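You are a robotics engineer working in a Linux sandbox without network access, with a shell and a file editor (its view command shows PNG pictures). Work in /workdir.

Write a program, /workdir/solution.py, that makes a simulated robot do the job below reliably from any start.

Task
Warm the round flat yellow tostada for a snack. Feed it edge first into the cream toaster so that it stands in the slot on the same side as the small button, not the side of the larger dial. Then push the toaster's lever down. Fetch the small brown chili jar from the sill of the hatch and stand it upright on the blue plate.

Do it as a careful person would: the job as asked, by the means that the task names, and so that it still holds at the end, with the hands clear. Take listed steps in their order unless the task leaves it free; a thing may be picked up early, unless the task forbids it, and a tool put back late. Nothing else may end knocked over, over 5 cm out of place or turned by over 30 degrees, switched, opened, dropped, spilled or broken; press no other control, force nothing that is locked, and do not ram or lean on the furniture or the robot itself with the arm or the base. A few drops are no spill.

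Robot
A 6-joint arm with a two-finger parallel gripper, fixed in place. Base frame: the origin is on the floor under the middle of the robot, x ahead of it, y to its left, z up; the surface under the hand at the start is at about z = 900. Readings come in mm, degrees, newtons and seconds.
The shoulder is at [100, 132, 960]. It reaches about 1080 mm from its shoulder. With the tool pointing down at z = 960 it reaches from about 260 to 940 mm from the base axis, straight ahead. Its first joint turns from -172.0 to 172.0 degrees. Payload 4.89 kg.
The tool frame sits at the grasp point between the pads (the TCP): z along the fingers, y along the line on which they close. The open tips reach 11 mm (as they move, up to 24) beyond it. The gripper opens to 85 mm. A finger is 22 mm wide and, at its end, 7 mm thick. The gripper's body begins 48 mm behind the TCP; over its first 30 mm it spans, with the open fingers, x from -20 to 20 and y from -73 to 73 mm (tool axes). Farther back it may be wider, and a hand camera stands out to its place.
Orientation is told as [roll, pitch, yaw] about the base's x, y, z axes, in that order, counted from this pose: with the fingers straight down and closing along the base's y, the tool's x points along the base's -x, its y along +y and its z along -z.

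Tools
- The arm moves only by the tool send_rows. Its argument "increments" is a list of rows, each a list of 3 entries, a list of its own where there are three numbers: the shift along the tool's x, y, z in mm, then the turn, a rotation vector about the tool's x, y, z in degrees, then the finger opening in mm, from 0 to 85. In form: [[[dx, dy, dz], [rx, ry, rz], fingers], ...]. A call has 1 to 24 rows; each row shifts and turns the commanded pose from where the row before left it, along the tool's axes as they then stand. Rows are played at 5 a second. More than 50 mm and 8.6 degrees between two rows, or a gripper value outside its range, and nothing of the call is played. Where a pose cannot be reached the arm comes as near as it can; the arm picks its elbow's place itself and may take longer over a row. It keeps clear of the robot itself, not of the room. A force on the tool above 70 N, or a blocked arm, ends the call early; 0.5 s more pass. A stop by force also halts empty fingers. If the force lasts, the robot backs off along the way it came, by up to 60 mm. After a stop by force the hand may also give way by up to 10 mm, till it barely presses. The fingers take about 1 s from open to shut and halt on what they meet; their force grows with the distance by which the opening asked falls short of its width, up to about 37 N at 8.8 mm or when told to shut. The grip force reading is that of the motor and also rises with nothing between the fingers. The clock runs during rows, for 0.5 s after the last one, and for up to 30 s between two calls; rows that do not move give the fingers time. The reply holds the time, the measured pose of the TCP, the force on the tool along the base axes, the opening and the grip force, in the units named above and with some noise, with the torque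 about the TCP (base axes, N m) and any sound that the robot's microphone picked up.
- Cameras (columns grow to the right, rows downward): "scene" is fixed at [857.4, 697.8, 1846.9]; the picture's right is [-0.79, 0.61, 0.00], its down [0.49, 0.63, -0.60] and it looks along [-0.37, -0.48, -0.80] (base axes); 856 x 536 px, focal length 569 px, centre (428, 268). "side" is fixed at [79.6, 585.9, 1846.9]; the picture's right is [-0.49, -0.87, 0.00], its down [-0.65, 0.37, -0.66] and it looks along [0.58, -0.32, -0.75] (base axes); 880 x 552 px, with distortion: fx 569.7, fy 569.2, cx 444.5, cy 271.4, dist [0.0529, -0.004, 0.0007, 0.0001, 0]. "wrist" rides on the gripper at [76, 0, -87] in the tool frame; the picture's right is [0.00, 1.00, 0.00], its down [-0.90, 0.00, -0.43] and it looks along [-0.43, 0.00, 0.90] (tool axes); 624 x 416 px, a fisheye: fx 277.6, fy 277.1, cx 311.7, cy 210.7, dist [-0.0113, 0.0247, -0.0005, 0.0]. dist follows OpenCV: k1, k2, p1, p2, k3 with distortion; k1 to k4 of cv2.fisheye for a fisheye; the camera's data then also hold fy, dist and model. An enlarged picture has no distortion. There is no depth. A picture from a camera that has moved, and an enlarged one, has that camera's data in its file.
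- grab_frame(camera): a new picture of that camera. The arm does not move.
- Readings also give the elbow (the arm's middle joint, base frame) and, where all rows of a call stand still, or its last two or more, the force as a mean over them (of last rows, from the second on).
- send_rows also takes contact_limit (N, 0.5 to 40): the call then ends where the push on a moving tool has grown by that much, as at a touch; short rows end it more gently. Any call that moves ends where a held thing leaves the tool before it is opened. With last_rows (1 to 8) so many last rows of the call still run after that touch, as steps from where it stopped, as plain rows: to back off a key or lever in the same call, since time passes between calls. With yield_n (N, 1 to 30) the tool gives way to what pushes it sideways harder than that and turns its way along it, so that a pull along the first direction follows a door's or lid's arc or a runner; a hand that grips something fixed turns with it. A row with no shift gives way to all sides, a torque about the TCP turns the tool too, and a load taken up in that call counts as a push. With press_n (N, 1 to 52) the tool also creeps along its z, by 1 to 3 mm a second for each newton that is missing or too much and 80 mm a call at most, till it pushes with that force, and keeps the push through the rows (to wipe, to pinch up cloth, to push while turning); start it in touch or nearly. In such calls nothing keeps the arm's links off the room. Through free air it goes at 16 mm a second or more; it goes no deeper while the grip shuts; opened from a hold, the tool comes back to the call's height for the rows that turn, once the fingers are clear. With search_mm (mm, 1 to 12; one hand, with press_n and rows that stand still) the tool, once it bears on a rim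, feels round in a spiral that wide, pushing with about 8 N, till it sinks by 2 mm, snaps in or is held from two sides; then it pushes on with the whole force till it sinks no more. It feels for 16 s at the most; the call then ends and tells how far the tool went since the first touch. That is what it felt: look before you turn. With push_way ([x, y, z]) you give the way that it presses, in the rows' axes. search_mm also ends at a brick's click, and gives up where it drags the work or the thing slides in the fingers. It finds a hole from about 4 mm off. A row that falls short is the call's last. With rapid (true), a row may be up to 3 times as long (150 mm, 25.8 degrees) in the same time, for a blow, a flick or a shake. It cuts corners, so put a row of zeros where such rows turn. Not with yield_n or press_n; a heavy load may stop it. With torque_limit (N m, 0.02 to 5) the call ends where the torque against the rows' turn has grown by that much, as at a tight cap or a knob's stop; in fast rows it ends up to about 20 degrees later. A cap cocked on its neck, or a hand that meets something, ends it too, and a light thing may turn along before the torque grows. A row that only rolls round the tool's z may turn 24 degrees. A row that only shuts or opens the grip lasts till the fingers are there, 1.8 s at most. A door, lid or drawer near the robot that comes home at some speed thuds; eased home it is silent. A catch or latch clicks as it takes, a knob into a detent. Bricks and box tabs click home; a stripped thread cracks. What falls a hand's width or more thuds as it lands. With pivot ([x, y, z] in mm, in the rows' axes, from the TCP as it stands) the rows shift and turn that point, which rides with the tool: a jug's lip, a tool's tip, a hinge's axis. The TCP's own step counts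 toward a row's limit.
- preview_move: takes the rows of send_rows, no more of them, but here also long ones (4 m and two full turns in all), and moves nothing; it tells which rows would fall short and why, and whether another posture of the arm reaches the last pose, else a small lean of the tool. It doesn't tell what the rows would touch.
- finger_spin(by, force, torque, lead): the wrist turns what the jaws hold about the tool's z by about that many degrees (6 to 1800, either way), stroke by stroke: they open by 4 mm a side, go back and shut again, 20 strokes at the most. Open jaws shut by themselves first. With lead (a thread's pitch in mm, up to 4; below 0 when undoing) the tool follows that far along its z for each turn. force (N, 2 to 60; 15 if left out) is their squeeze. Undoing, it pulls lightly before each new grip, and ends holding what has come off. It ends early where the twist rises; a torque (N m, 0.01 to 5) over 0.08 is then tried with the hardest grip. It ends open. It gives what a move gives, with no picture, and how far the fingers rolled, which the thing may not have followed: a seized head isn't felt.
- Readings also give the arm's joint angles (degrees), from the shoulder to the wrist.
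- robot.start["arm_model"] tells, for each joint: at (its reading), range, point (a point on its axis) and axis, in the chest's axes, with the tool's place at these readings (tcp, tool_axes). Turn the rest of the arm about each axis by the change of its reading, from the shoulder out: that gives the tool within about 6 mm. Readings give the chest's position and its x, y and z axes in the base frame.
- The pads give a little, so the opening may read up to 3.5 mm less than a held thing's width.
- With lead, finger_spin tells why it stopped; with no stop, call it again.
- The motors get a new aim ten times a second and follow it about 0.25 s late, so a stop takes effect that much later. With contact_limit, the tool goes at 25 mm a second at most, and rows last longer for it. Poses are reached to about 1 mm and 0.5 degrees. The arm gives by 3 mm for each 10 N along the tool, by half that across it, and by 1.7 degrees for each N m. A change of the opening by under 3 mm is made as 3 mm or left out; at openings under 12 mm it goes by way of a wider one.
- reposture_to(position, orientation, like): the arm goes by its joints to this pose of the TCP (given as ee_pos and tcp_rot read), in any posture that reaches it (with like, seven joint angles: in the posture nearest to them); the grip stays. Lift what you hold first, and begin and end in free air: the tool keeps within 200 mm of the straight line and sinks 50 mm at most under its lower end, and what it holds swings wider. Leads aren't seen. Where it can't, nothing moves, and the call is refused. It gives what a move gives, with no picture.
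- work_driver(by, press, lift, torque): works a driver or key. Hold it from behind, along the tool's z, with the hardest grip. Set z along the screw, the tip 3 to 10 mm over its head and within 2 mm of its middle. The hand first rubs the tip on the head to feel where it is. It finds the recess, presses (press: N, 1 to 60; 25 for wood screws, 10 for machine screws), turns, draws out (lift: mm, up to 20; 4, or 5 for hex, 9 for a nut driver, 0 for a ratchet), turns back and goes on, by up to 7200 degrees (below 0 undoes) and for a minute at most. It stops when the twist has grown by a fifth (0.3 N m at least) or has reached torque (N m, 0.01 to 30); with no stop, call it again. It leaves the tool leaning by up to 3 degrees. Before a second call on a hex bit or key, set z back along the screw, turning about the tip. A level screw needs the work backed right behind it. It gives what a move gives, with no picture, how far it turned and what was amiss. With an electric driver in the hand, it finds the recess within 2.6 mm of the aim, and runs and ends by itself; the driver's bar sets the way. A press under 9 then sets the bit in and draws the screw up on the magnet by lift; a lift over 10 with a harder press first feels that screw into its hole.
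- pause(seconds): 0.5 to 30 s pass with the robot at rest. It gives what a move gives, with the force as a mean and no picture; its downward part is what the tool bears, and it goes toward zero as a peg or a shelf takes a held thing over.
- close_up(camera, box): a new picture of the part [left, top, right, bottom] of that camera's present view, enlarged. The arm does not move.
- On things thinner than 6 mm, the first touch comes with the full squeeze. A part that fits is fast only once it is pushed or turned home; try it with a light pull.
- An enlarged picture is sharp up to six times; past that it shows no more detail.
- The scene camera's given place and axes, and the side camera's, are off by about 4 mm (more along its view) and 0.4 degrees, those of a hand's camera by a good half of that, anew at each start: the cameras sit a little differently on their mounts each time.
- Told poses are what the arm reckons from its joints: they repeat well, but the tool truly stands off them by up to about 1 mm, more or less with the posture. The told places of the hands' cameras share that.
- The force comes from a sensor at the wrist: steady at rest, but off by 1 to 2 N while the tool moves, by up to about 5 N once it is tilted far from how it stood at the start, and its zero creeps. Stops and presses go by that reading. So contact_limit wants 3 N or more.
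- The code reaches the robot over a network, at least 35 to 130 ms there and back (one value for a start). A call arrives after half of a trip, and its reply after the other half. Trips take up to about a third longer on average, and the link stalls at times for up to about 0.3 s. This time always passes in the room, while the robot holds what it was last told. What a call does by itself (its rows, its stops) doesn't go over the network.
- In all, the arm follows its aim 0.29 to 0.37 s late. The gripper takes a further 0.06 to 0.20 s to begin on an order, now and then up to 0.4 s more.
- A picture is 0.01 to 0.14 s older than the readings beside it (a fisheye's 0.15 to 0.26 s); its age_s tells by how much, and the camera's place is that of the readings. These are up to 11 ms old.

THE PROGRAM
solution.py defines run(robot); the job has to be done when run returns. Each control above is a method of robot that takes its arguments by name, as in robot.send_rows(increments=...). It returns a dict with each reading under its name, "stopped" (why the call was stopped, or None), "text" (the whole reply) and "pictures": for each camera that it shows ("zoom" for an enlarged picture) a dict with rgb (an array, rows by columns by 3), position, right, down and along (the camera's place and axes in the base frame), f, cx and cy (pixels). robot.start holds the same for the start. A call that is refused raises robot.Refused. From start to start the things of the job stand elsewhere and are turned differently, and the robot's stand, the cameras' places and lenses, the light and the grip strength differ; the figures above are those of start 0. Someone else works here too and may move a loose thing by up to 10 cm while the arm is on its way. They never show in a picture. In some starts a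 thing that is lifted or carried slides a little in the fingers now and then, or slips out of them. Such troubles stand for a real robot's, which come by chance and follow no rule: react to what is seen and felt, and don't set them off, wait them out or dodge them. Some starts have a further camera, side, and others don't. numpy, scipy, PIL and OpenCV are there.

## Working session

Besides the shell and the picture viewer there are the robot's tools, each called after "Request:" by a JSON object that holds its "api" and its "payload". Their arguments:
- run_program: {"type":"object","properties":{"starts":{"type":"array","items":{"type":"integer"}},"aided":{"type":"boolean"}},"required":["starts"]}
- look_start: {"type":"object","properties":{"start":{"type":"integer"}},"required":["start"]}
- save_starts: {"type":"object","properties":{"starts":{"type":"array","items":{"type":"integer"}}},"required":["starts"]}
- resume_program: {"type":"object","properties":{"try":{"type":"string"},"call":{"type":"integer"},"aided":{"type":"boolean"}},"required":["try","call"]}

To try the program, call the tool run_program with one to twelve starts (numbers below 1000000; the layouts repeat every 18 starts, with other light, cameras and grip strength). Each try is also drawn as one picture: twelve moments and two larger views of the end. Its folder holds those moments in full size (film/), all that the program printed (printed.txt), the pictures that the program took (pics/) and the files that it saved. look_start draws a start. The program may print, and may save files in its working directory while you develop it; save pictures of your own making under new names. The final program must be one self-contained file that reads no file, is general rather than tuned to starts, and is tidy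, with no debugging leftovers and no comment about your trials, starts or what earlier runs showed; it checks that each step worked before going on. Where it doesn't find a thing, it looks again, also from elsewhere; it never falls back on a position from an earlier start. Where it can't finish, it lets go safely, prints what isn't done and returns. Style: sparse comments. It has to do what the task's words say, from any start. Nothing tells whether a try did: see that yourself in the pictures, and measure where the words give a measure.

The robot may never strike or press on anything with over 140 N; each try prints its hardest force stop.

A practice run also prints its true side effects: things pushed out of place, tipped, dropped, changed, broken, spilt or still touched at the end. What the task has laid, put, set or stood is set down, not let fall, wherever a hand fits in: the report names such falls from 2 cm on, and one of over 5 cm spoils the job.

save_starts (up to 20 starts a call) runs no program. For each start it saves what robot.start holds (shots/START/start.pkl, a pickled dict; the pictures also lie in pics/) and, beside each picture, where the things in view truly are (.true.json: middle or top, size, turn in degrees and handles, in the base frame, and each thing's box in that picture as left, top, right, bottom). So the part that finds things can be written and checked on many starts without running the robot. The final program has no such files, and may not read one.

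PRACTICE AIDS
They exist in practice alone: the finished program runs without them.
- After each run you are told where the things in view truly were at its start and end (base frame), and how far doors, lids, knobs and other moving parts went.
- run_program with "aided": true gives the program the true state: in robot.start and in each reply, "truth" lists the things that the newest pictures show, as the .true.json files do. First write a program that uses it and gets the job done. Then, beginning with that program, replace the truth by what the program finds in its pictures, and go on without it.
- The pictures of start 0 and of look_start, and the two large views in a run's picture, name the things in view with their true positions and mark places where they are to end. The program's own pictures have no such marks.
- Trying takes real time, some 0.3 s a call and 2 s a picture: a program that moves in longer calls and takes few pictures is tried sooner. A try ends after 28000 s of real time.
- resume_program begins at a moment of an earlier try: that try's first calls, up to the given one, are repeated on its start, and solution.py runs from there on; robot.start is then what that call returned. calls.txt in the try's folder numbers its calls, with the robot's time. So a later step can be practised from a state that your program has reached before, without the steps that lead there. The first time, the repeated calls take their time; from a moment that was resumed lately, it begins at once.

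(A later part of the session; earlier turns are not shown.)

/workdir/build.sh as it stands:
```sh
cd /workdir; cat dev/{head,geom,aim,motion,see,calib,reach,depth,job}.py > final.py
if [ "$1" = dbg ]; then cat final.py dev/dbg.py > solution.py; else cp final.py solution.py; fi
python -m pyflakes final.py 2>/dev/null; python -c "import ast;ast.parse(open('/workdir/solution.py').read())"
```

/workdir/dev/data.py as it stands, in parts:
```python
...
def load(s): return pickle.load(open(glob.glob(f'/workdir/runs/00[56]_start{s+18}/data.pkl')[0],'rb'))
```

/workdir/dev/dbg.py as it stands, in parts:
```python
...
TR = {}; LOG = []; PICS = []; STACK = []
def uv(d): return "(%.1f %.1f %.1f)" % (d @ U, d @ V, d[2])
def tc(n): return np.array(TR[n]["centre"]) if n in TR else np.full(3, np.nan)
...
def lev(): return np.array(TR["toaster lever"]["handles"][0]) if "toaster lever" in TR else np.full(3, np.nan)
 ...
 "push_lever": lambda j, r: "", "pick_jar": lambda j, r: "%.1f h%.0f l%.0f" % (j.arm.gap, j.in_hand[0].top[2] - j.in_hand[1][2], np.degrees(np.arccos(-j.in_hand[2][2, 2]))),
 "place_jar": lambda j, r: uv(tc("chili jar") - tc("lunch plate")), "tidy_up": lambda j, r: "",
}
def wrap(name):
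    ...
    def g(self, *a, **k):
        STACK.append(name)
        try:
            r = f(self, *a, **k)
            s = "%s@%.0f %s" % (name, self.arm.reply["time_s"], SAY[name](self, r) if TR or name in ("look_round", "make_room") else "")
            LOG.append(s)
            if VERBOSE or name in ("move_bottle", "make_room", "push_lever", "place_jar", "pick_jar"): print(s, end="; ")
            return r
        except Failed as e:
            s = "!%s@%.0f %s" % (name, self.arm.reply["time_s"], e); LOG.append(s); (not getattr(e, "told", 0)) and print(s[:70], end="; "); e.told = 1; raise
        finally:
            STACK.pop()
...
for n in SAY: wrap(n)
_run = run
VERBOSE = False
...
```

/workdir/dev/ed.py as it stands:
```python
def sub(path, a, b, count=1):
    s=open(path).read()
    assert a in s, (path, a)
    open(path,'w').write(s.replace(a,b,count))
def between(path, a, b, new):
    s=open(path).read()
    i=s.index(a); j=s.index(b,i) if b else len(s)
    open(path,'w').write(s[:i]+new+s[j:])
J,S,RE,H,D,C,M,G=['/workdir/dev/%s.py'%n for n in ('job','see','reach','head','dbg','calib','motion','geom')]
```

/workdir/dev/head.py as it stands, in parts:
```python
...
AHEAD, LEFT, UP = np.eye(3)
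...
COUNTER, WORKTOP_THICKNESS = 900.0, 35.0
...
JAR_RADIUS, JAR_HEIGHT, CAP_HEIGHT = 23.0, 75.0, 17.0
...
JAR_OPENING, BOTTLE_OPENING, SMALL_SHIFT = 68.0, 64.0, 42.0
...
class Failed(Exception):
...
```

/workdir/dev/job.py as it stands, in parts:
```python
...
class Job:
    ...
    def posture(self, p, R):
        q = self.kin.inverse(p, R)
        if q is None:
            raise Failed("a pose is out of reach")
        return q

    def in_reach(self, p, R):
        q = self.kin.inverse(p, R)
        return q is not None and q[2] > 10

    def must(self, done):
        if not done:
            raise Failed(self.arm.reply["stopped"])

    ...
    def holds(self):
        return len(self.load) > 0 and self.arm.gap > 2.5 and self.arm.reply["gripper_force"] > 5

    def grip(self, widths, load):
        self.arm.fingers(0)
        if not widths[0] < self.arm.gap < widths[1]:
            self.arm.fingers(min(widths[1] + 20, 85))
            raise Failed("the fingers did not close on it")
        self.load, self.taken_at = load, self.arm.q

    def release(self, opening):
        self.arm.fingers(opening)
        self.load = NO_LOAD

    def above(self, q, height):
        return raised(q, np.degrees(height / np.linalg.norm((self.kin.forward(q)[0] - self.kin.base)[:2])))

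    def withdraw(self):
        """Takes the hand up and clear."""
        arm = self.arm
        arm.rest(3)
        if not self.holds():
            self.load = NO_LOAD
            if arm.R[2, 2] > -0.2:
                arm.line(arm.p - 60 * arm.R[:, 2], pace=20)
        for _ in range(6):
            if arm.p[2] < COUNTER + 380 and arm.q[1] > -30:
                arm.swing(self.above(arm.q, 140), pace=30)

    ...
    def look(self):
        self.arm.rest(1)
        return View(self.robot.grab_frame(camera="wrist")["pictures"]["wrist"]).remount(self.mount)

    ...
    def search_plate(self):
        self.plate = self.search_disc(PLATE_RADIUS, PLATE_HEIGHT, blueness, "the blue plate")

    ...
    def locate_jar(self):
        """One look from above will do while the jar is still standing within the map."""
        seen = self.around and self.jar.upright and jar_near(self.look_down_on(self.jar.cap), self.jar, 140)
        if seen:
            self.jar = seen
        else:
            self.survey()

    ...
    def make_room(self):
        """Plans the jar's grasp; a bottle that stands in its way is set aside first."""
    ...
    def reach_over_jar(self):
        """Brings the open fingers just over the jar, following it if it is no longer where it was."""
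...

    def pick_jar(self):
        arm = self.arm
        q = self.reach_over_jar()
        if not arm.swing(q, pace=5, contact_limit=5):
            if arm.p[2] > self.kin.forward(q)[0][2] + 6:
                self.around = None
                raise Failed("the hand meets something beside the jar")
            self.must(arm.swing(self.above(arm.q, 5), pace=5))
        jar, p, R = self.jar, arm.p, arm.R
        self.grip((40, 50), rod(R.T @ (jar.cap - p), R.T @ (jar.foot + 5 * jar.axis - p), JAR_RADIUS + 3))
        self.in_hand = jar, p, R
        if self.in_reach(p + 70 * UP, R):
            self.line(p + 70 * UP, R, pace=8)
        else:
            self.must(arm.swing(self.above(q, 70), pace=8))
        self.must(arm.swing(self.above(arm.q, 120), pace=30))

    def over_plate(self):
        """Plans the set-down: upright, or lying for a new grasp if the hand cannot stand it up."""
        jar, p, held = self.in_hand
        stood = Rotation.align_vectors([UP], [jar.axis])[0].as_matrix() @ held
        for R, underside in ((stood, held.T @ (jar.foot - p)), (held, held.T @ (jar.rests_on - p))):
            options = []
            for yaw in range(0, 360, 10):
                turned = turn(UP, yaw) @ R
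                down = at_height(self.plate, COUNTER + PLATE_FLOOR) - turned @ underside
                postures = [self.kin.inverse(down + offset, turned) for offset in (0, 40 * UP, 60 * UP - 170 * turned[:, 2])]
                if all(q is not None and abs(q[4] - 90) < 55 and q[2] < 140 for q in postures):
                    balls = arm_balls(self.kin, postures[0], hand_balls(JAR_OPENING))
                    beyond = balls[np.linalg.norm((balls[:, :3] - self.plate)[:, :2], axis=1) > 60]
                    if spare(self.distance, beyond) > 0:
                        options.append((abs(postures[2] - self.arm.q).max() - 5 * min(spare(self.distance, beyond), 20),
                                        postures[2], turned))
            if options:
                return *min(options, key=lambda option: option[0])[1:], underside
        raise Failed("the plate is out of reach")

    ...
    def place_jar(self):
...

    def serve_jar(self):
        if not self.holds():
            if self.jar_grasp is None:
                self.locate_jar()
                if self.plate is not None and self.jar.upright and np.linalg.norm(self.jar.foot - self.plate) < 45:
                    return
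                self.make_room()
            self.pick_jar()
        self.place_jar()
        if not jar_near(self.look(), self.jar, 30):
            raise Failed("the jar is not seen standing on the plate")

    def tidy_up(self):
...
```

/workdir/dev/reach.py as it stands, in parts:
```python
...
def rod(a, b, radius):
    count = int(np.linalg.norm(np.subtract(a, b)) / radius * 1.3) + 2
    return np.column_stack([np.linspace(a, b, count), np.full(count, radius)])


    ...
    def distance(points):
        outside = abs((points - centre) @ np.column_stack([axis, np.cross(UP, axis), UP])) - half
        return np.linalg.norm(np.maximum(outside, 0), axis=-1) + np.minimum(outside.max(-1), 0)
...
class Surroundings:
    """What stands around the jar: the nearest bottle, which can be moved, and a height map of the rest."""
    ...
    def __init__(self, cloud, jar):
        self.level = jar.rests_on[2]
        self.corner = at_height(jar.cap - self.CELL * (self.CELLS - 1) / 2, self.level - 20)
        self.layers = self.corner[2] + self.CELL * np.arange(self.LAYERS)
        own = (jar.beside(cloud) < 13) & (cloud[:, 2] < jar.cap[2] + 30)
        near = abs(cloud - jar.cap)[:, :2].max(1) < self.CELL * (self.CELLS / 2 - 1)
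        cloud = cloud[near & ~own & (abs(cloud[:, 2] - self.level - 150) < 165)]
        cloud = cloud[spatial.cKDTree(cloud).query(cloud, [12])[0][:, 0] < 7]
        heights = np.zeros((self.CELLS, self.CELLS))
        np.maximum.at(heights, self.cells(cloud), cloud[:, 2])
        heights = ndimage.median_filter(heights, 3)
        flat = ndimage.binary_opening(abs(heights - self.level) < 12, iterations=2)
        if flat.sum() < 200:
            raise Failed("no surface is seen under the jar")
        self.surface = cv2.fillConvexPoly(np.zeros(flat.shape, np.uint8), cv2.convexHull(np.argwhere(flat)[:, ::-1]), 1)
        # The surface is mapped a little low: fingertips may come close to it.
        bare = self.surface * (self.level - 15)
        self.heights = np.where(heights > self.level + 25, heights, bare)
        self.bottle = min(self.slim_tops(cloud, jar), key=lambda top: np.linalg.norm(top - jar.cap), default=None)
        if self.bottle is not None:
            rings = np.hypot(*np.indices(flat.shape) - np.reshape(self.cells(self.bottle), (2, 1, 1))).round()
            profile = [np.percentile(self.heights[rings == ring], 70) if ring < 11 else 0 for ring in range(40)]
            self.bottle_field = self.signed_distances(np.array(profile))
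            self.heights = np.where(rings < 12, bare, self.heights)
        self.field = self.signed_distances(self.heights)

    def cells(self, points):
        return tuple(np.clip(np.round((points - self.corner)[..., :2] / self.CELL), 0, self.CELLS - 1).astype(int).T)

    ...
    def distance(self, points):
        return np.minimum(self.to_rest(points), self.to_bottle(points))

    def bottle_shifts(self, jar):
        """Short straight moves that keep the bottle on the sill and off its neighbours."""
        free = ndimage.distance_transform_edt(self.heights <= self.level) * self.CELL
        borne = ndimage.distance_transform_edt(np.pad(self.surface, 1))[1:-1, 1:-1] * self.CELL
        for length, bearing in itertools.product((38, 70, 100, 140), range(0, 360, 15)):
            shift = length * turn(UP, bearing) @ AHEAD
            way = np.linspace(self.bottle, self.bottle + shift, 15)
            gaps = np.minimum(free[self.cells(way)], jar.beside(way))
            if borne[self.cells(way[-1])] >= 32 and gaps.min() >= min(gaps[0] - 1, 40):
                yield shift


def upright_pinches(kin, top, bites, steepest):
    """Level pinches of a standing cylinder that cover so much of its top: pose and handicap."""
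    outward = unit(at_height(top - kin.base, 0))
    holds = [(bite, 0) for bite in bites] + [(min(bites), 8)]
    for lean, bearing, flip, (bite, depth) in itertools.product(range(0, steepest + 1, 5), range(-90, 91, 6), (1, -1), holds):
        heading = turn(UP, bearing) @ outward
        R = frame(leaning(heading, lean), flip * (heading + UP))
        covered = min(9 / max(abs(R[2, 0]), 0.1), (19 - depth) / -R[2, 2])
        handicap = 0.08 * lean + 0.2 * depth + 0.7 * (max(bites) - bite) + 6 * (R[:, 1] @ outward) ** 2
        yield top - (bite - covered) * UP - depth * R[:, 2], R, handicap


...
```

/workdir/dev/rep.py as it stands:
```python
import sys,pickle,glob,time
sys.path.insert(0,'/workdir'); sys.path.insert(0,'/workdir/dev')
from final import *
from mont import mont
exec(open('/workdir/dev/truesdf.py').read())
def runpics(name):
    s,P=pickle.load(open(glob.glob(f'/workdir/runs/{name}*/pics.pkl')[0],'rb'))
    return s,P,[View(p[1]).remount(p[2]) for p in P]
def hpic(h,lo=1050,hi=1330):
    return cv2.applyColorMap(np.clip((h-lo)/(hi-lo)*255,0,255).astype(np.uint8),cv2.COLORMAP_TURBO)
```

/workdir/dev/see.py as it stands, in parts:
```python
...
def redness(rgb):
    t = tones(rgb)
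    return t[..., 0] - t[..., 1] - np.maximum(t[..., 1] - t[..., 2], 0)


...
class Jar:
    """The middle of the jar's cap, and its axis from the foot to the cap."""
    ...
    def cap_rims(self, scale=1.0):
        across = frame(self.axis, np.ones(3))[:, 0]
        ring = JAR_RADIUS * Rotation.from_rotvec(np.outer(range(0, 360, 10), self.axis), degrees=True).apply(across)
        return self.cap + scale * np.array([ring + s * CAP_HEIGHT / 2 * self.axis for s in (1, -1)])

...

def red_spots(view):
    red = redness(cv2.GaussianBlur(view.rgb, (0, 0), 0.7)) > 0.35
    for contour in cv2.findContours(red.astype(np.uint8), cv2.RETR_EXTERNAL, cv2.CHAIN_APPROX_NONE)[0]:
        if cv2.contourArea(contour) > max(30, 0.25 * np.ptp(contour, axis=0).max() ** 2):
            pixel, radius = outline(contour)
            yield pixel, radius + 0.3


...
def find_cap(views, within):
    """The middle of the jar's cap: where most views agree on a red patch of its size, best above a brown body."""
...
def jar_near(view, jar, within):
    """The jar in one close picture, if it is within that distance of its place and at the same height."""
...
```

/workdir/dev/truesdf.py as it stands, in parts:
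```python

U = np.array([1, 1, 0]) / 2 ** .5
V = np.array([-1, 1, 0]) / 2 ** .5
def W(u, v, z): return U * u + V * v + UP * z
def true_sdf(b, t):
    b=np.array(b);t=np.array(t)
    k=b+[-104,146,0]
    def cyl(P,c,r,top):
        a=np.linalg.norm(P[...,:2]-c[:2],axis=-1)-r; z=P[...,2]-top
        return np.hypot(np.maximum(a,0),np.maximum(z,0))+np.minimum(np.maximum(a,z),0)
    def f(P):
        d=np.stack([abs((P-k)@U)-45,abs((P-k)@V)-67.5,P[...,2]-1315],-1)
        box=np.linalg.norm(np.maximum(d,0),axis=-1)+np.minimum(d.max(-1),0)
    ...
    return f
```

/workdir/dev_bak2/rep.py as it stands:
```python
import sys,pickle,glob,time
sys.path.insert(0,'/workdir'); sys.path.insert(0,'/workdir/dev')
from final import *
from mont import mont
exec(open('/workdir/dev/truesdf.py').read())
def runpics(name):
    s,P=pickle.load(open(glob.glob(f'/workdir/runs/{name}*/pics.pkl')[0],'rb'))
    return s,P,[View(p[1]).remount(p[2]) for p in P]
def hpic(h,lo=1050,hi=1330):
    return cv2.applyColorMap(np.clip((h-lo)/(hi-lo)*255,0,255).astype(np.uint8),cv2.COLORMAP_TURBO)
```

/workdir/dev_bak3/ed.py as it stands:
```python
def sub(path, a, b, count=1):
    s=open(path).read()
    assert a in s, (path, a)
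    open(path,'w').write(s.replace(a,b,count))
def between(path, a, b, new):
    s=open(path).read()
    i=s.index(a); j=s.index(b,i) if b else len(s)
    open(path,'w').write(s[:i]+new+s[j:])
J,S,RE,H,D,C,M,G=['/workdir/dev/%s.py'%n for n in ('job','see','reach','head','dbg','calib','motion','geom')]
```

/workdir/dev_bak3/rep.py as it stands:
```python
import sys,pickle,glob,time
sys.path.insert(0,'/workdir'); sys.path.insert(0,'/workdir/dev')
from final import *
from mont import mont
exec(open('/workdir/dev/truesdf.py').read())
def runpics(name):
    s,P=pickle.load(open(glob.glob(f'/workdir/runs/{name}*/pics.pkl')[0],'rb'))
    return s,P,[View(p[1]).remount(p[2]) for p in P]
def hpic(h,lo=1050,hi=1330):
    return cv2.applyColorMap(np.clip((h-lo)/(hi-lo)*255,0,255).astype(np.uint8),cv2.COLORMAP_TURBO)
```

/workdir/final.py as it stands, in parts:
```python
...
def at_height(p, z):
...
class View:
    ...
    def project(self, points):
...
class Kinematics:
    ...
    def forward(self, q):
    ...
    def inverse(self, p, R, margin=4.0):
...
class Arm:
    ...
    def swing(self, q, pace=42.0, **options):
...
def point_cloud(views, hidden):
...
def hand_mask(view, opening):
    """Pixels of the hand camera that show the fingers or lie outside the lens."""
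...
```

Request:
{"api": "run_program", "payload": {"starts": [54,55,56,57,58,59,60,61,62], "aided": true}}

```text
start 54: the program ran to its end; ended at 208 s after 121 calls; force stops 0; side effects: none; picture: runs/019_start54/film.png
truly, at the start (base frame, mm): dry tostada middle [665.0, -40.0, 902.0], turned 40.0 degrees; toaster lever middle [849.0, 29.0, 1026.0], slid to -0.0 (shut 0.0, open 76.0); chili jar middle [547.0, 640.0, 1107.0], turned -81.0 degrees; lunch plate middle [572.0, 182.0, 912.0], turned 149.0 degrees
truly, at the end (base frame, mm): dry tostada middle [848.0, 62.0, 1001.0], turned 55.0 degrees; toaster lever middle [849.0, 29.0, 951.0], slid to 75.4 (shut 0.0, open 76.0); chili jar middle [570.0, 184.0, 942.0], turned -161.0 degrees; lunch plate middle [572.0, 182.0, 912.0], turned 149.0 degrees
truly, parts that move: toaster lever slides from 0 (shut) to 76 (open) mm: -0 at the start, -0 to 76 on the way, 75.4 at the end; toaster browning dial turns from 0 (shut) to 250 (open) degrees: 100 at the start, 100 to 100 on the way, 100 at the end; toaster cancel button slides from 0 (shut) to 2 (open) mm: -0 at the start, -0 to -0 on the way, -0 at the end; top baking drawer slides from 0 (shut) to 400 (open) mm: 0 at the start, 0 to 0 on the way, 0 at the end; top school drawer slides from 0 (shut) to 400 (open) mm: 0 at the start, 0 to 0 on the way, 0 at the end
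make_room@142 room 26; push_lever@167 ; pick_jar@186 44.8 h24 l5; place_jar@204 (0.0 2.8 30.0);

start 55: the program ran to its end; ended at 191 s after 117 calls; force stops 0; side effects: none; picture: runs/019_start55/film.png
truly, at the start (base frame, mm): dry tostada middle [450.0, -71.0, 902.0], turned -134.0 degrees; toaster lever middle [849.0, -42.0, 1026.0], slid to -0.0 (shut 0.0, open 76.0); chili jar middle [677.0, 636.0, 1107.0], turned -28.0 degrees; lunch plate middle [622.0, 103.0, 912.0], turned 54.0 degrees
truly, at the end (base frame, mm): dry tostada middle [845.0, 8.0, 1002.0], turned -142.0 degrees; toaster lever middle [849.0, -42.0, 951.0], slid to 75.4 (shut 0.0, open 76.0); chili jar middle [619.0, 94.0, 942.0], turned -32.0 degrees; lunch plate middle [622.0, 103.0, 912.0], turned 54.0 degrees; plastic cup middle [873.0, 286.0, 1140.0], turned 135.0 degrees
truly, parts that move: toaster lever slides from 0 (shut) to 76 (open) mm: -0 at the start, -0 to 76 on the way, 75.4 at the end; toaster cancel button slides from 0 (shut) to 2 (open) mm: -0 at the start, -0 to -0 on the way, -0 at the end; toaster browning dial turns from 0 (shut) to 250 (open) degrees: 100 at the start, 100 to 100 on the way, 100 at the end; top baking drawer slides from 0 (shut) to 400 (open) mm: 0 at the start, 0 to 0 on the way, 0 at the end; top school drawer slides from 0 (shut) to 400 (open) mm: 0 at the start, 0 to 0 on the way, 0 at the end
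[stada slid [6. 1. 9.] +13s dz319] make_room@127 room 23; push_lever@152 ; [i jar slid [13.  1. 23.] +3s dz68] pick_jar@170 45.2 h22 l20; place_jar@187 (-8.5 -4.2 30.0);

start 56: the program ran to its end; ended at 207 s after 119 calls; force stops 0; side effects: none; picture: runs/019_start56/film.png
truly, at the start (base frame, mm): dry tostada middle [709.0, -93.0, 902.0], turned 58.0 degrees; left toaster slot top [887.0, 106.0, 1020.0], turned 45.0 degrees; toaster lever middle [885.0, 64.0, 1026.0], slid to -0.0 (shut 0.0, open 76.0); chili jar middle [598.0, 663.0, 1107.0], turned 140.0 degrees; lunch plate middle [692.0, 223.0, 912.0], turned -72.0 degrees
truly, at the end (base frame, mm): toaster lever middle [885.0, 64.0, 951.0], slid to 75.4 (shut 0.0, open 76.0); chili jar middle [692.0, 224.0, 942.0], turned 100.0 degrees; lunch plate middle [692.0, 223.0, 912.0], turned -72.0 degrees
truly, parts that move: toaster lever slides from 0 (shut) to 76 (open) mm: -0 at the start, -0 to 76 on the way, 75.4 at the end; toaster cancel button slides from 0 (shut) to 2 (open) mm: -0 at the start, -0 to -0 on the way, -0 at the end; toaster browning dial turns from 0 (shut) to 250 (open) degrees: 100 at the start, 100 to 100 on the way, 100 at the end; top school drawer slides from 0 (shut) to 400 (open) mm: 0 at the start, 0 to 0 on the way, 0 at the end; top baking drawer slides from 0 (shut) to 400 (open) mm: 0 at the start, 0 to 0 on the way, 0 at the end
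make_room@132 room 12; push_lever@161 ; pick_jar@180 44.8 h30 l45; place_jar@200 (0.7 0.7 30.0);

start 57: the program ran to its end; ended at 204 s after 115 calls; force stops 0; side effects: none; picture: runs/019_start57/film.png
truly, at the start (base frame, mm): dry tostada middle [682.0, -276.0, 902.0], turned -127.0 degrees; left toaster slot top [851.0, 71.0, 1020.0], turned 45.0 degrees; toaster lever middle [849.0, 29.0, 1026.0], slid to -0.0 (shut 0.0, open 76.0); chili jar middle [560.0, 802.0, 1107.0], turned 32.0 degrees; lunch plate middle [617.0, 201.0, 912.0], turned -51.0 degrees
truly, at the end (base frame, mm): dry tostada middle [837.0, 68.0, 1002.0], turned -145.0 degrees; toaster lever middle [849.0, 29.0, 951.0], slid to 75.4 (shut 0.0, open 76.0); chili jar middle [618.0, 195.0, 942.0], turned 6.0 degrees; lunch plate middle [617.0, 201.0, 912.0], turned -51.0 degrees
truly, parts that move: toaster lever slides from 0 (shut) to 76 (open) mm: -0 at the start, -0 to 76 on the way, 75.4 at the end; toaster cancel button slides from 0 (shut) to 2 (open) mm: -0 at the start, -0 to -0 on the way, -0 at the end; toaster browning dial turns from 0 (shut) to 250 (open) degrees: 100 at the start, 100 to 100 on the way, 100 at the end; top school drawer slides from 0 (shut) to 400 (open) mm: 0 at the start, 0 to 0 on the way, 0 at the end; top baking drawer slides from 0 (shut) to 400 (open) mm: 0 at the start, 0 to 0 on the way, 0 at the end
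[stada slid [5. 1. 4.] +22s dz221] make_room@128 room 27; push_lever@154 ; pick_jar@176 44.9 h30 l45; [i jar slid [ 5. -1.  3.] +16s dz-121] place_jar@197 (-3.5 -4.9 30.0);

start 58: the program ran to its end; ended at 184 s after 109 calls; force stops 0; side effects: none; picture: runs/019_start58/film.png
truly, at the start (base frame, mm): dry tostada middle [581.0, -214.0, 902.0], turned -153.0 degrees; toaster lever middle [849.0, -42.0, 1026.0], slid to -0.0 (shut 0.0, open 76.0); chili jar middle [648.0, 631.0, 1107.0], turned 105.0 degrees; lunch plate middle [556.0, 114.0, 912.0], turned -61.0 degrees; plastic cup middle [873.0, 286.0, 1140.0], turned 135.0 degrees; yellow tin middle [700.0, 530.0, 1090.0], turned 135.0 degrees
truly, at the end (base frame, mm): dry tostada middle [856.0, 4.0, 1000.0], turned -149.0 degrees; toaster lever middle [849.0, -42.0, 951.0], slid to 75.4 (shut 0.0, open 76.0); chili jar middle [555.0, 113.0, 942.0], turned 111.0 degrees; lunch plate middle [556.0, 114.0, 912.0], turned -61.0 degrees
truly, parts that move: toaster lever slides from 0 (shut) to 76 (open) mm: -0 at the start, -0 to 76 on the way, 75.4 at the end; toaster cancel button slides from 0 (shut) to 2 (open) mm: -0 at the start, -0 to -0 on the way, -0 at the end; toaster browning dial turns from 0 (shut) to 250 (open) degrees: 100 at the start, 100 to 100 on the way, 100 at the end; top school drawer slides from 0 (shut) to 400 (open) mm: 0 at the start, 0 to 0 on the way, 0 at the end; top baking drawer slides from 0 (shut) to 400 (open) mm: 0 at the start, 0 to 0 on the way, 0 at the end
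make_room@117 room 17; push_lever@143 ; pick_jar@161 44.9 h22 l15; place_jar@179 (-1.4 0.0 30.0);

start 59: the program ran to its end; ended at 195 s after 115 calls; force stops 0; side effects: none; picture: runs/019_start59/film.png
truly, at the start (base frame, mm): dry tostada middle [678.0, -193.0, 902.0], turned -172.0 degrees; toaster lever middle [849.0, 29.0, 1026.0], slid to -0.0 (shut 0.0, open 76.0); chili jar middle [676.0, 730.0, 1107.0], turned -131.0 degrees; lunch plate middle [605.0, 205.0, 912.0], turned -8.0 degrees
truly, at the end (base frame, mm): dry tostada middle [851.0, 73.0, 1001.0], turned -139.0 degrees; toaster lever middle [849.0, 29.0, 951.0], slid to 75.4 (shut 0.0, open 76.0); chili jar middle [606.0, 200.0, 942.0], turned -131.0 degrees; lunch plate middle [605.0, 205.0, 912.0], turned -8.0 degrees
truly, parts that move: toaster lever slides from 0 (shut) to 76 (open) mm: -0 at the start, -0 to 76 on the way, 75.4 at the end; toaster browning dial turns from 0 (shut) to 250 (open) degrees: 100 at the start, 100 to 100 on the way, 100 at the end; toaster cancel button slides from 0 (shut) to 2 (open) mm: -0 at the start, -0 to -0 on the way, -0 at the end; top school drawer slides from 0 (shut) to 400 (open) mm: 0 at the start, 0 to 0 on the way, 0 at the end; top baking drawer slides from 0 (shut) to 400 (open) mm: 0 at the start, 0 to 0 on the way, 0 at the end
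make_room@122 room 11; push_lever@150 ; pick_jar@169 44.9 h26 l35; place_jar@188 (-2.8 -4.2 30.0);

start 60: the program ran to its end; ended at 205 s after 121 calls; force stops 0; side effects: none; picture: runs/019_start60/film.png
truly, at the start (base frame, mm): dry tostada middle [715.0, -185.0, 902.0], turned 56.0 degrees; toaster lever middle [849.0, -42.0, 1026.0], slid to -0.0 (shut 0.0, open 76.0); chili jar middle [674.0, 636.0, 1107.0], turned -2.0 degrees; lunch plate middle [559.0, 59.0, 912.0], turned -124.0 degrees
truly, at the end (base frame, mm): dry tostada middle [846.0, -5.0, 999.0], turned 19.0 degrees; toaster lever middle [849.0, -42.0, 951.0], slid to 75.4 (shut 0.0, open 76.0); chili jar middle [559.0, 61.0, 942.0], turned -1.0 degrees; lunch plate middle [559.0, 59.0, 912.0], turned -124.0 degrees
truly, parts that move: toaster lever slides from 0 (shut) to 76 (open) mm: -0 at the start, -0 to 75.5 on the way, 75.4 at the end; toaster cancel button slides from 0 (shut) to 2 (open) mm: -0 at the start, -0 to -0 on the way, -0 at the end; toaster browning dial turns from 0 (shut) to 250 (open) degrees: 100 at the start, 100 to 100 on the way, 100 at the end; top school drawer slides from 0 (shut) to 400 (open) mm: 0 at the start, 0 to 0 on the way, 0 at the end; top baking drawer slides from 0 (shut) to 400 (open) mm: 0 at the start, 0 to 0 on the way, 0 at the end
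make_room@137 room 20; push_lever@161 ; pick_jar@182 44.7 h22 l20; place_jar@201 (1.4 1.4 30.0);

start 61: the program ran to its end; ended at 232 s after 132 calls; force stops 0; side effects: none; picture: runs/019_start61/film.png
truly, at the start (base frame, mm): dry tostada middle [622.0, -16.0, 902.0], turned -32.0 degrees; left toaster slot top [851.0, 141.0, 1020.0], turned 45.0 degrees; toaster lever middle [849.0, 100.0, 1026.0], slid to -0.0 (shut 0.0, open 76.0); chili jar middle [530.0, 817.0, 1107.0], turned 129.0 degrees; lunch plate middle [599.0, 286.0, 912.0], turned -25.0 degrees; toaster browning dial middle [793.0, 1.0, 938.0], turned to 100.0 degrees (shut 0.0, open 250.0)
truly, at the end (base frame, mm): dry tostada middle [840.0, 141.0, 1001.0], turned 48.0 degrees; toaster lever middle [849.0, 100.0, 951.0], slid to 75.4 (shut 0.0, open 76.0); chili jar middle [600.0, 284.0, 942.0], turned 120.0 degrees; lunch plate middle [599.0, 286.0, 912.0], turned -25.0 degrees; vinegar bottle middle [555.0, 748.0, 1145.0], turned -45.0 degrees; black wooden block middle [451.0, 893.0, 1197.0], turned 135.0 degrees; yellow tin middle [700.0, 672.0, 1090.0], turned 135.0 degrees
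truly, parts that move: toaster lever slides from 0 (shut) to 76 (open) mm: -0 at the start, -0 to 76 on the way, 75.4 at the end; toaster browning dial turns from 0 (shut) to 250 (open) degrees: 100 at the start, 100 to 100 on the way, 100 at the end; toaster cancel button slides from 0 (shut) to 2 (open) mm: -0 at the start, -0 to -0 on the way, -0 at the end; top school drawer slides from 0 (shut) to 400 (open) mm: 0 at the start, 0 to 0 on the way, 0 at the end; top baking drawer slides from 0 (shut) to 400 (open) mm: 0 at the start, 0 to 0 on the way, 0 at the end
move_bottle@155 [ 68. -18.   0.]; move_bottle@155 [ 68. -18.   0.]; make_room@155 room 3; push_lever@172 ; pick_jar@192 44.9 h28 l40; place_jar@211 (-0.7 -2.1 30.0);

start 62: the program ran to its end; ended at 207 s after 121 calls; force stops 0; side effects: none; picture: runs/019_start62/film.png
truly, at the start (base frame, mm): dry tostada middle [750.0, -151.0, 902.0], turned 75.0 degrees; left toaster slot top [851.0, 71.0, 1020.0], turned 45.0 degrees; toaster lever middle [849.0, 29.0, 1026.0], slid to -0.0 (shut 0.0, open 76.0); chili jar middle [654.0, 508.0, 1107.0], turned 42.0 degrees; lunch plate middle [520.0, 163.0, 912.0], turned 125.0 degrees
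truly, at the end (base frame, mm): dry tostada middle [838.0, 69.0, 1001.0], turned 11.0 degrees; toaster lever middle [849.0, 29.0, 951.0], slid to 75.4 (shut 0.0, open 76.0); chili jar middle [516.0, 157.0, 942.0], turned 69.0 degrees; lunch plate middle [520.0, 163.0, 912.0], turned 125.0 degrees
truly, parts that move: toaster lever slides from 0 (shut) to 76 (open) mm: -0 at the start, -0 to 75.5 on the way, 75.4 at the end; toaster cancel button slides from 0 (shut) to 2 (open) mm: -0 at the start, -0 to -0 on the way, -0 at the end; toaster browning dial turns from 0 (shut) to 250 (open) degrees: 100 at the start, 100 to 100 on the way, 100 at the end; top school drawer slides from 0 (shut) to 400 (open) mm: 0 at the start, 0 to 0 on the way, 0 at the end; top baking drawer slides from 0 (shut) to 400 (open) mm: 0 at the start, 0 to 0 on the way, 0 at the end
make_room@141 room 34; push_lever@167 ; pick_jar@185 44.5 h23 l0; [i jar slid [ 2. -0.  6.] +12s dz-121] place_jar@202 (-7.1 -1.4 30.0);
```

```bash
cd /workdir && cat > /tmp/a.py <<'E'
exec(open('/workdir/dev/rep.py').read())
def sunk(view, jar):
    red = (redness(cv2.GaussianBlur(view.rgb, (0, 0), 0.7)) > 0.35)
    def overlap(drop):
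        hull = cv2.convexHull(np.int32(view.project(jar.cap_rims() - drop * UP).reshape(-1, 2)))
        shown = cv2.fillConvexPoly(np.zeros(red.shape, np.uint8), hull, 1) > 0
        return np.sum(red[shown] - 0.4)
    return max(range(-20, 46, 2), key=overlap)
ims=[]
for name in sorted(glob.glob('/workdir/runs/01[69]*/pics.pkl')):
    name=name.split('/')[-2]
    s,P,W=runpics(name)
    idx=[i for i,p in enumerate(P) if p[0][-1:]==['place_jar']]
    if not idx: continue
    i=idx[0]; p=P[i]; c=np.array(p[5]['chili jar']['centre'],float); R=p[4]
    cap=c+29*UP
    print(name[-2:],'lean %.0f'%(np.degrees(np.arccos(-R[2,2]))*np.sign(R[2,0])),'h %.0f'%(cap[2]+8.5-p[3][2]),[int(jar_near(W[i],Jar(cap+s*UP),14) is not None) for s in (-4,0,6,12,18,25)], sunk(W[i],Jar(cap)), [sunk(W[i],Jar(cap+d)) for d in (4*U,-4*U)])
    ims.append(cv2.resize(W[i].rgb[90:416,150:474],(200,200)))
ims+= [ims[0]*0]*(18-len(ims))
cv2.imwrite('/tmp/a.png',cv2.cvtColor(np.vstack([np.hstack(ims[k:k+6]) for k in (0,6,12)]),cv2.COLOR_RGB2BGR))
E
python3 /tmp/a.py
```

```text
45 lean 45 h 16 [1, 1, 1, 1, 0, 0] -2 [2, -6]
46 lean -34 h 17 [1, 1, 0, 0, 0, 0] 4 [4, 2]
47 lean -35 h -11 [1, 1, 1, 0, 0, 0] 2 [4, 0]
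48 lean -34 h 16 [1, 1, 0, 0, 0, 0] 4 [6, 4]
49 lean 45 h 17 [1, 1, 1, 1, 0, 0] -2 [4, -6]
51 lean 60 h 20 [1, 1, 1, 1, 0, 0] -2 [2, -6]
52 lean 45 h 16 [1, 1, 1, 1, 0, 0] -2 [2, -6]
53 lean -30 h 15 [1, 1, 1, 0, 0, 0] 2 [4, 2]
54 lean -5 h 24 [1, 1, 1, 1, 0, 0] 2 [2, 0]
55 lean -21 h -2 [1, 1, 1, 0, 0, 0] 4 [6, 2]
56 lean 45 h 29 [1, 1, 1, 1, 0, 0] 0 [0, -2]
57 lean -45 h 28 [1, 1, 0, 0, 0, 0] 2 [2, 2]
58 lean -16 h 22 [1, 1, 1, 0, 0, 0] 4 [6, 2]
59 lean -35 h 27 [1, 1, 1, 0, 0, 0] 2 [2, 2]
60 lean 20 h 21 [1, 1, 1, 1, 0, 0] 2 [0, 10]
61 lean -40 h 29 [1, 1, 0, 0, 0, 0] 2 [2, 2]
62 lean -0 h 18 [1, 1, 1, 1, 0, 0] 2 [6, -2]
```

View /tmp/a.png

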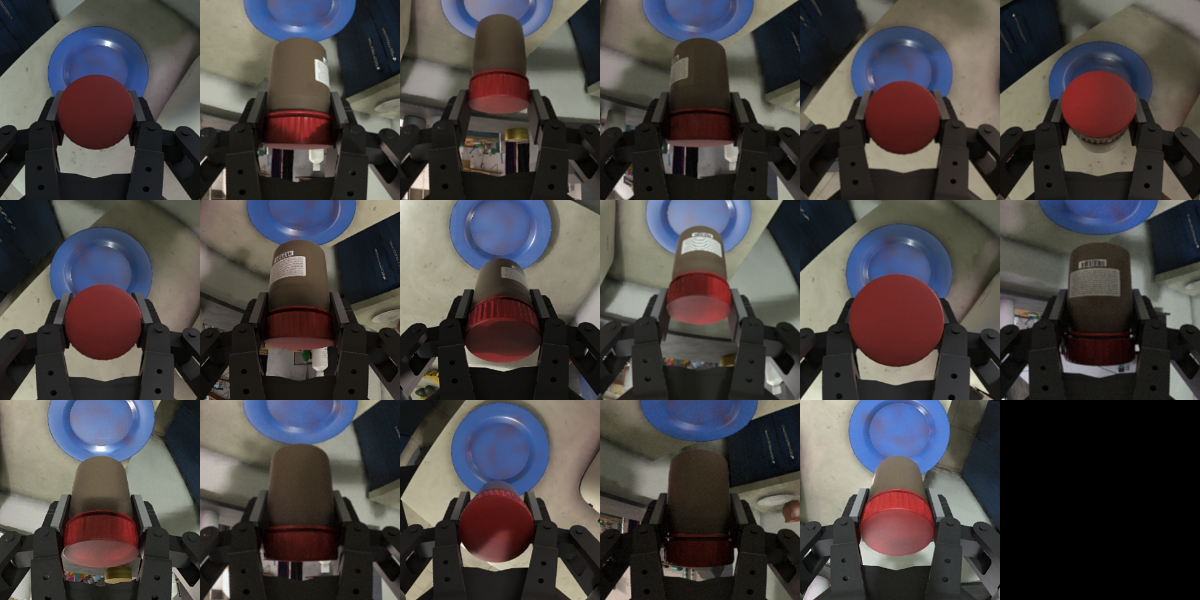

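```bash
cd /workdir && cat > /tmp/a.py <<'E'
exec(open('/workdir/dev/rep.py').read())
out={}
for name in sorted(glob.glob('/workdir/runs/01[69]*/pics.pkl')):
    name=name.split('/')[-2]
    s,P,W=runpics(name)
    idx=[i for i,p in enumerate(P) if p[0][-1:]==['survey']][:5]
    views=[W[i] for i in idx]; tr={}
    for p in P[:idx[-1]+1]: tr.update(p[5])
    c=np.array(tr['chili jar']['centre'],float)
    cap=find_cap(views,lambda p:np.linalg.norm(p-c)<200)
    cloud=point_cloud(views,hand_mask(views[0],68.))
    out[int(name[-2:])]=(s,cloud.astype(np.float32),cap,tr)
pickle.dump(out,open('/tmp/clouds.pkl','wb'))
E
python3 /tmp/a.py; cat > /tmp/b.py <<'E'
exec(open('/workdir/dev/rep.py').read())
out=pickle.load(open('/tmp/clouds.pkl','rb'))
ims=[]
for k,(s,cloud,cap,tr) in out.items():
    a=Surroundings(cloud,Jar(cap))
    im=hpic(a.heights,1000,1330); im[a.heights==0]=0
    def px(p): i,j=a.cells(np.array(p,float)); return (int(j),int(i))
    cv2.circle(im,px(cap),6,(255,255,255),1)
    h=np.array(tr['toaster lever']['handles'][0])
    cv2.circle(im,px(h+368*U+215*V),10,(255,0,255),1)
    if a.bottle is not None: cv2.circle(im,px(a.bottle),7,(0,255,255),1)
    ims.append(cv2.resize(im[::-1,::-1],(200,200),interpolation=0))
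cv2.imwrite('/tmp/a.png',np.vstack([np.hstack(ims[k:k+6]) for k in (0,6,12)]))
E
python3 /tmp/b.py
```

```text
(no output)
```

View /tmp/a.png

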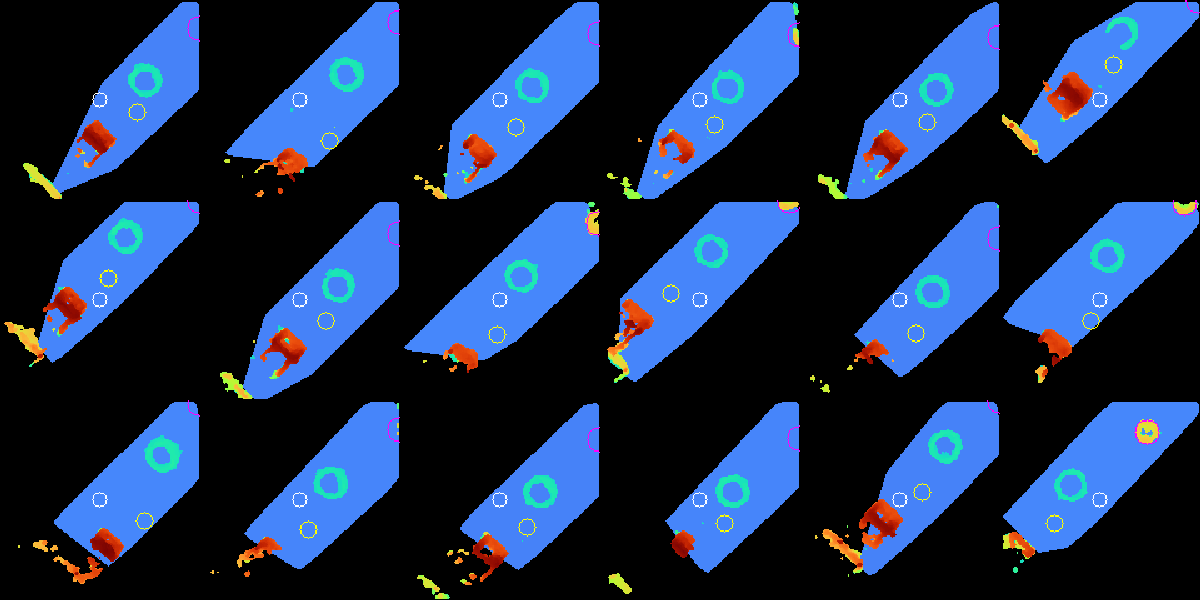

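```bash
cd /workdir && cat > /tmp/e.py <<'E'
exec(open('/workdir/dev/ed.py').read())
sub(S,'''def red_spots(view):
    red = redness(cv2.GaussianBlur(view.rgb, (0, 0), 0.7)) > 0.35
    for contour in cv2.findContours(red.astype(np.uint8), cv2.RETR_EXTERNAL, cv2.CHAIN_APPROX_NONE)[0]:''','''def red_mask(view):
    return np.uint8(redness(cv2.GaussianBlur(view.rgb, (0, 0), 0.7)) > 0.35)


def red_spots(view):
    for contour in cv2.findContours(red_mask(view), cv2.RETR_EXTERNAL, cv2.CHAIN_APPROX_NONE)[0]:''')
open(S,'a').write('''

def slid_down(view, jar):
    """How far under its expected place the held jar's cap shows."""
    red = red_mask(view)

    def overlap(drop):
        hull = cv2.convexHull(np.int32(view.project(jar.cap_rims() - drop * UP)).reshape(-1, 2))
        return np.sum(red[cv2.fillConvexPoly(np.zeros_like(red), hull, 1) > 0] - 0.4)
    return max(range(-10, 46, 2), key=overlap)
''')
sub(RE,"flat.sum() < 200","flat.sum() < 40")
sub(RE,'''        self.surface = cv2.fillConvexPoly(np.zeros(flat.shape, np.uint8), cv2.convexHull(np.argwhere(flat)[:, ::-1]), 1)
        # The surface is mapped a little low: fingertips may come close to it.
        bare = self.surface * (self.level - 15)
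''','''        surface = cv2.fillConvexPoly(np.zeros(flat.shape, np.uint8), cv2.convexHull(np.argwhere(flat)[:, ::-1]), 1)
        self.from_edge = ndimage.distance_transform_edt(np.pad(surface, 1))[1:-1, 1:-1] * self.CELL
        # The surface is mapped a little low: fingertips may come close to it.
        bare = surface * (self.level - 15)
''')
sub(RE,'''        borne = ndimage.distance_transform_edt(np.pad(self.surface, 1))[1:-1, 1:-1] * self.CELL
''','')
sub(RE,"if borne[self.cells(way[-1])] >= 32","if self.from_edge[self.cells(way[-1])] >= 32")
sub(RE,'''    def bottle_shifts(self, jar):''','''    def spot_between(self, start, goal):
        """A spot well within the surface, a little short of where it comes nearest to the goal."""
        spots = self.corner[:2] + self.CELL * np.argwhere(self.from_edge >= min(95, self.from_edge.max()))
        return spots[np.argmin(spatial.distance.cdist(spots, [start[:2], goal[:2]]) @ [0.3, 1])]

    def bottle_shifts(self, jar):''')
sub(J,'''    def withdraw(self):''','''    def lifted(self, height):
        """The present posture raised straight up where the reach allows."""
        p, R = self.arm.p + height * UP, self.arm.R
        return self.posture(p, R) if self.in_reach(p, R) else self.above(self.arm.q, height)

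    def withdraw(self):''')
between(J,"    def pick_jar(self):","    def over_plate(self):",'''    def close_on_jar(self, q):
        arm, jar = self.arm, self.jar
        if not arm.swing(q, pace=5, contact_limit=5):
            if arm.p[2] > self.kin.forward(q)[0][2] + 6:
                self.around = None
                raise Failed("the hand meets something beside the jar")
            self.must(arm.swing(self.above(arm.q, 5), pace=5))
        p, R = arm.p, arm.R
        self.grip((40, 50), rod(R.T @ (jar.cap - p), R.T @ (jar.foot + 5 * jar.axis - p), JAR_RADIUS + 3))
        self.in_hand = jar, p, R

    def pick_jar(self):
        """Lifts the jar; one that then hangs by the fingertips is set back and taken again."""
        arm = self.arm
        q = self.reach_over_jar()
        for _ in range(3):
            self.close_on_jar(q)
            self.must(arm.swing(self.lifted(65), pace=9))
            jar, p, R = self.in_hand
            turned = arm.R @ R.T
            if slid_down(self.look(), Jar(arm.p + turned @ (jar.cap - p), turned @ jar.axis)) < 17:
                return
            arm.swing(q, pace=5, contact_limit=3)
            self.release(JAR_OPENING)
        raise Failed("the jar keeps sliding in the fingers")

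    def carry_off(self):
        """Keeps the jar low over the sill until the counter is near, rather than crossing the open floor."""
        arm = self.arm
        spot = self.around.spot_between(arm.p, self.plate)
        for rise in range(0, 121, 30) if self.around.level > COUNTER + 120 else ():
            start, end = self.lifted(rise), self.kin.inverse(at_height(spot, arm.p[2] + rise), arm.R)
            if end is not None:
                room = np.array([self.room([q]) for q in np.linspace(start, end, 24)])
                if np.all(room > np.minimum(room[0] - 1 + np.arange(24), 13)):
                    return self.must((rise == 0 or arm.swing(start, pace=25)) and arm.swing(end, pace=30))
        self.must(arm.swing(self.above(arm.q, 120), pace=30))

''')
between(J,"    def serve_jar(self):","        self.place_jar()\n        if not jar_near",'''    def serve_jar(self):
        if self.plate is None:
            self.search_plate()
        if not self.holds():
            if self.jar_grasp is None:
                self.locate_jar()
                if self.jar.upright and np.linalg.norm(self.jar.foot - self.plate) < 45:
                    return
                self.make_room()
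            self.pick_jar()
            self.carry_off()
''')
sub(D,'''"tidy_up": lambda j, r: "",''','''"tidy_up": lambda j, r: "", "carry_off": lambda j, r: uv(tc("chili jar") - lev()),''')
sub(D,'''"place_jar", "pick_jar")''','''"place_jar", "pick_jar", "carry_off")''')
sub(D,'''_run = run''','''_sd = slid_down
def slid_down(view, jar):
    s = _sd(view, jar); print("sd %d/%.0f" % (s, jar.middle[2] - tc("chili jar")[2]), end=" "); return s
_run = run''')
E
python3 /tmp/e.py && bash build.sh dbg; cat > /tmp/b.py <<'E'
exec(open('/workdir/dev/rep.py').read())
out=pickle.load(open('/tmp/clouds.pkl','rb'))
class R_: 
    def __init__(s,st): s.start=st
for k,(s,cloud,cap,tr) in out.items():
    j=Job(R_(s)); j.jar=Jar(cap); j.around=a=Surroundings(cloud,j.jar); j.solids['sill']=a.distance
    j.plate=at_height(tr['lunch plate']['centre'],924); h=np.array(tr['toaster lever']['handles'][0])
    def mb(shifts):
        if not shifts: return False
        a.bottle=a.bottle+shifts[0]; j.set_aside.append((0,shifts[0])); return True
    j.move_bottle=mb
    t=time.time(); j.make_room(); t=time.time()-t
    arm=j.arm
    log=[]
    def put(q,**k):
        arm.q=q; arm.p,arm.R,_=j.kin.forward(q); log.append(arm.p); return True
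    arm.swing=put; put(j.jar_grasp); arm.gap=45
    p,R,jar=arm.p,arm.R,j.jar
    j.load=rod(R.T @ (jar.cap - p), R.T @ (jar.foot + 5 * jar.axis - p), JAR_RADIUS + 3)
    put(j.lifted(65)); t2=time.time(); j.carry_off(); t2=time.time()-t2
    print(k%18,'%.1f %.1f'%(t,t2),len(j.set_aside),'lean %.0f'%(np.degrees(np.arccos(-R[2,2]))*np.sign(R[2,0])),*['(%.0f %.0f %.0f)'%((x-h)@U,(x-h)@V,x[2]-p[2]) for x in log], arm.q.round())
E
python3 /tmp/b.py
```

```text
9 0.9 0.0 1 lean 45 (480 655 0) (468 658 61) (461 659 90) (376 446 91) [17. 42. 34. 81. 44. 92.]
10 0.4 0.0 0 lean 40 (470 672 0) (457 674 62) (449 675 90) (376 474 92) [ 20.  39.  39.  90.  50. 102.]
11 0.7 0.0 1 lean -35 (466 613 0) (453 614 63) (446 615 93) (378 387 93) [ 21.  42.  37. 111.  67. -35.]
12 0.5 0.0 1 lean -35 (457 599 0) (444 601 63) (437 602 92) (386 361 93) [ 18.  49.  22.  98.  61. -49.]
13 0.5 0.0 1 lean 45 (482 615 0) (470 617 62) (464 619 91) (378 411 92) [ 18.  43.  38. 106.  48. 120.]
14 0.9 0.0 0 lean -25 (317 708 0) (317 708 65) (317 708 185) (374 457 185) [ 23.  35.  28.  85.  79. -24.]
15 2.6 0.0 1 lean -20 (339 710 0) (339 710 65) (297 712 178) [ 42.  35.  27.  78.  71. -68.]
16 0.6 0.0 1 lean 45 (477 628 0) (465 630 62) (458 631 91) (378 413 92) [ 18.  44.  37. 105.  48. 120.]
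17 0.6 0.0 0 lean -25 (415 610 0) (401 612 62) (362 619 175) [ 35.  40.  23.  84.  67. -67.]
0 0.9 0.0 0 lean -5 (340 646 0) (324 647 63) (281 648 179) [ 43.  30.  34.  82.  89. -10.]
1 0.6 0.0 0 lean -20 (475 600 0) (461 602 63) (461 602 93) (373 388 93) [ 16.  34.  43.  94.  74. -45.]
2 0.7 0.0 0 lean 45 (341 626 0) (327 630 60) (290 640 170) [30. 42. 21. 67. 46. 78.]
3 0.4 0.0 0 lean -45 (462 750 0) (449 751 61) (449 751 92) (380 518 92) [ 22.  39.  41.  90.  44. -81.]
4 0.7 0.0 0 lean -15 (451 618 0) (437 620 63) (437 620 93) (369 420 93) [ 20.  33.  42.  92.  81. -31.]
5 0.4 0.0 0 lean -35 (494 618 0) (481 620 63) (474 621 92) (375 422 93) [ 19.  34.  48. 106.  59. -55.]
6 0.6 0.0 0 lean 20 (476 602 0) (462 605 63) (454 607 92) (377 393 93) [ 16.  38.  34.  84.  71. 115.]
7 1.5 0.0 1 lean -40 (401 734 0) (388 734 62) (353 735 174) [ 43.  46.  20.  98.  54. -59.]
8 0.9 0.0 0 lean 0 (321 476 0) (305 480 63) (262 491 178) [ 31.  29.  33.  76.  90. -10.]
```

```bash
cd /workdir && cat > /tmp/e.py <<'E'
exec(open('/workdir/dev/ed.py').read())
sub(RE,"handicap = 0.08 * lean + 0.2 * depth","handicap = 0.1 * abs(lean - steepest / 2) + 0.2 * depth")
sub(J,"for rise in range(0, 121, 30) if","for rise in range(0, 151, 25) if")
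E
python3 /tmp/e.py && bash build.sh dbg; python3 /tmp/b.py
```

```text
9 0.9 0.0 1 lean 45 (480 655 0) (468 658 61) (462 659 85) (376 446 86) [17. 42. 35. 82. 44. 92.]
10 0.4 0.0 0 lean 40 (470 672 0) (457 674 62) (457 674 87) (376 474 87) [ 20.  39.  40.  91.  50. 102.]
11 0.7 0.0 1 lean -35 (466 613 0) (453 614 63) (447 615 88) (378 387 88) [ 21.  42.  38. 112.  67. -35.]
12 0.6 0.0 1 lean -35 (457 599 0) (444 601 63) (438 602 87) (386 361 88) [ 18.  49.  24.  99.  61. -49.]
13 0.5 0.0 1 lean 45 (482 615 0) (470 617 62) (465 619 86) (378 411 87) [ 18.  43.  39. 107.  48. 120.]
14 0.9 0.0 0 lean -35 (313 708 0) (313 708 65) (313 708 190) (374 457 190) [ 20.  27.  43. 100.  71. -29.]
15 2.6 0.0 1 lean -20 (339 710 0) (339 710 65) (297 712 178) [ 42.  35.  27.  78.  71. -68.]
16 0.6 0.0 1 lean 45 (477 628 0) (465 630 62) (459 631 86) (378 413 87) [ 18.  44.  38. 106.  48. 120.]
17 0.6 0.0 0 lean -35 (415 610 0) (415 609 65) (377 618 177) [ 32.  42.  22.  84.  57. -68.]
0 0.9 0.0 0 lean -35 (340 646 0) (340 646 65) (340 646 90) (379 417 90) [ 23.  32.  53. 116.  73. -25.]
1 0.6 0.0 0 lean -20 (475 600 0) (461 602 63) (461 602 88) (373 388 88) [ 16.  33.  44.  95.  74. -45.]
2 0.7 0.0 0 lean 45 (341 626 0) (327 630 60) (290 640 170) [30. 42. 21. 67. 46. 78.]
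3 0.5 0.0 0 lean -45 (462 750 0) (449 751 61) (449 751 87) (380 518 87) [ 22.  39.  42.  91.  44. -81.]
4 0.7 0.0 0 lean -15 (451 618 0) (437 620 63) (437 620 88) (369 420 88) [ 20.  33.  43.  93.  81. -31.]
5 0.4 0.0 0 lean -35 (494 618 0) (481 620 63) (481 620 88) (375 422 88) [ 19.  34.  49. 106.  59. -55.]
6 0.6 0.0 0 lean 20 (476 602 0) (462 605 63) (455 607 87) (377 393 88) [ 16.  38.  35.  85.  71. 115.]
7 1.5 0.0 1 lean -40 (401 734 0) (388 734 62) (353 735 174) [ 43.  46.  20.  98.  54. -59.]
8 0.9 0.0 0 lean -35 (321 476 0) (321 476 65) (377 417 65) [ 25.  31.  59. 124.  81. -13.]
```

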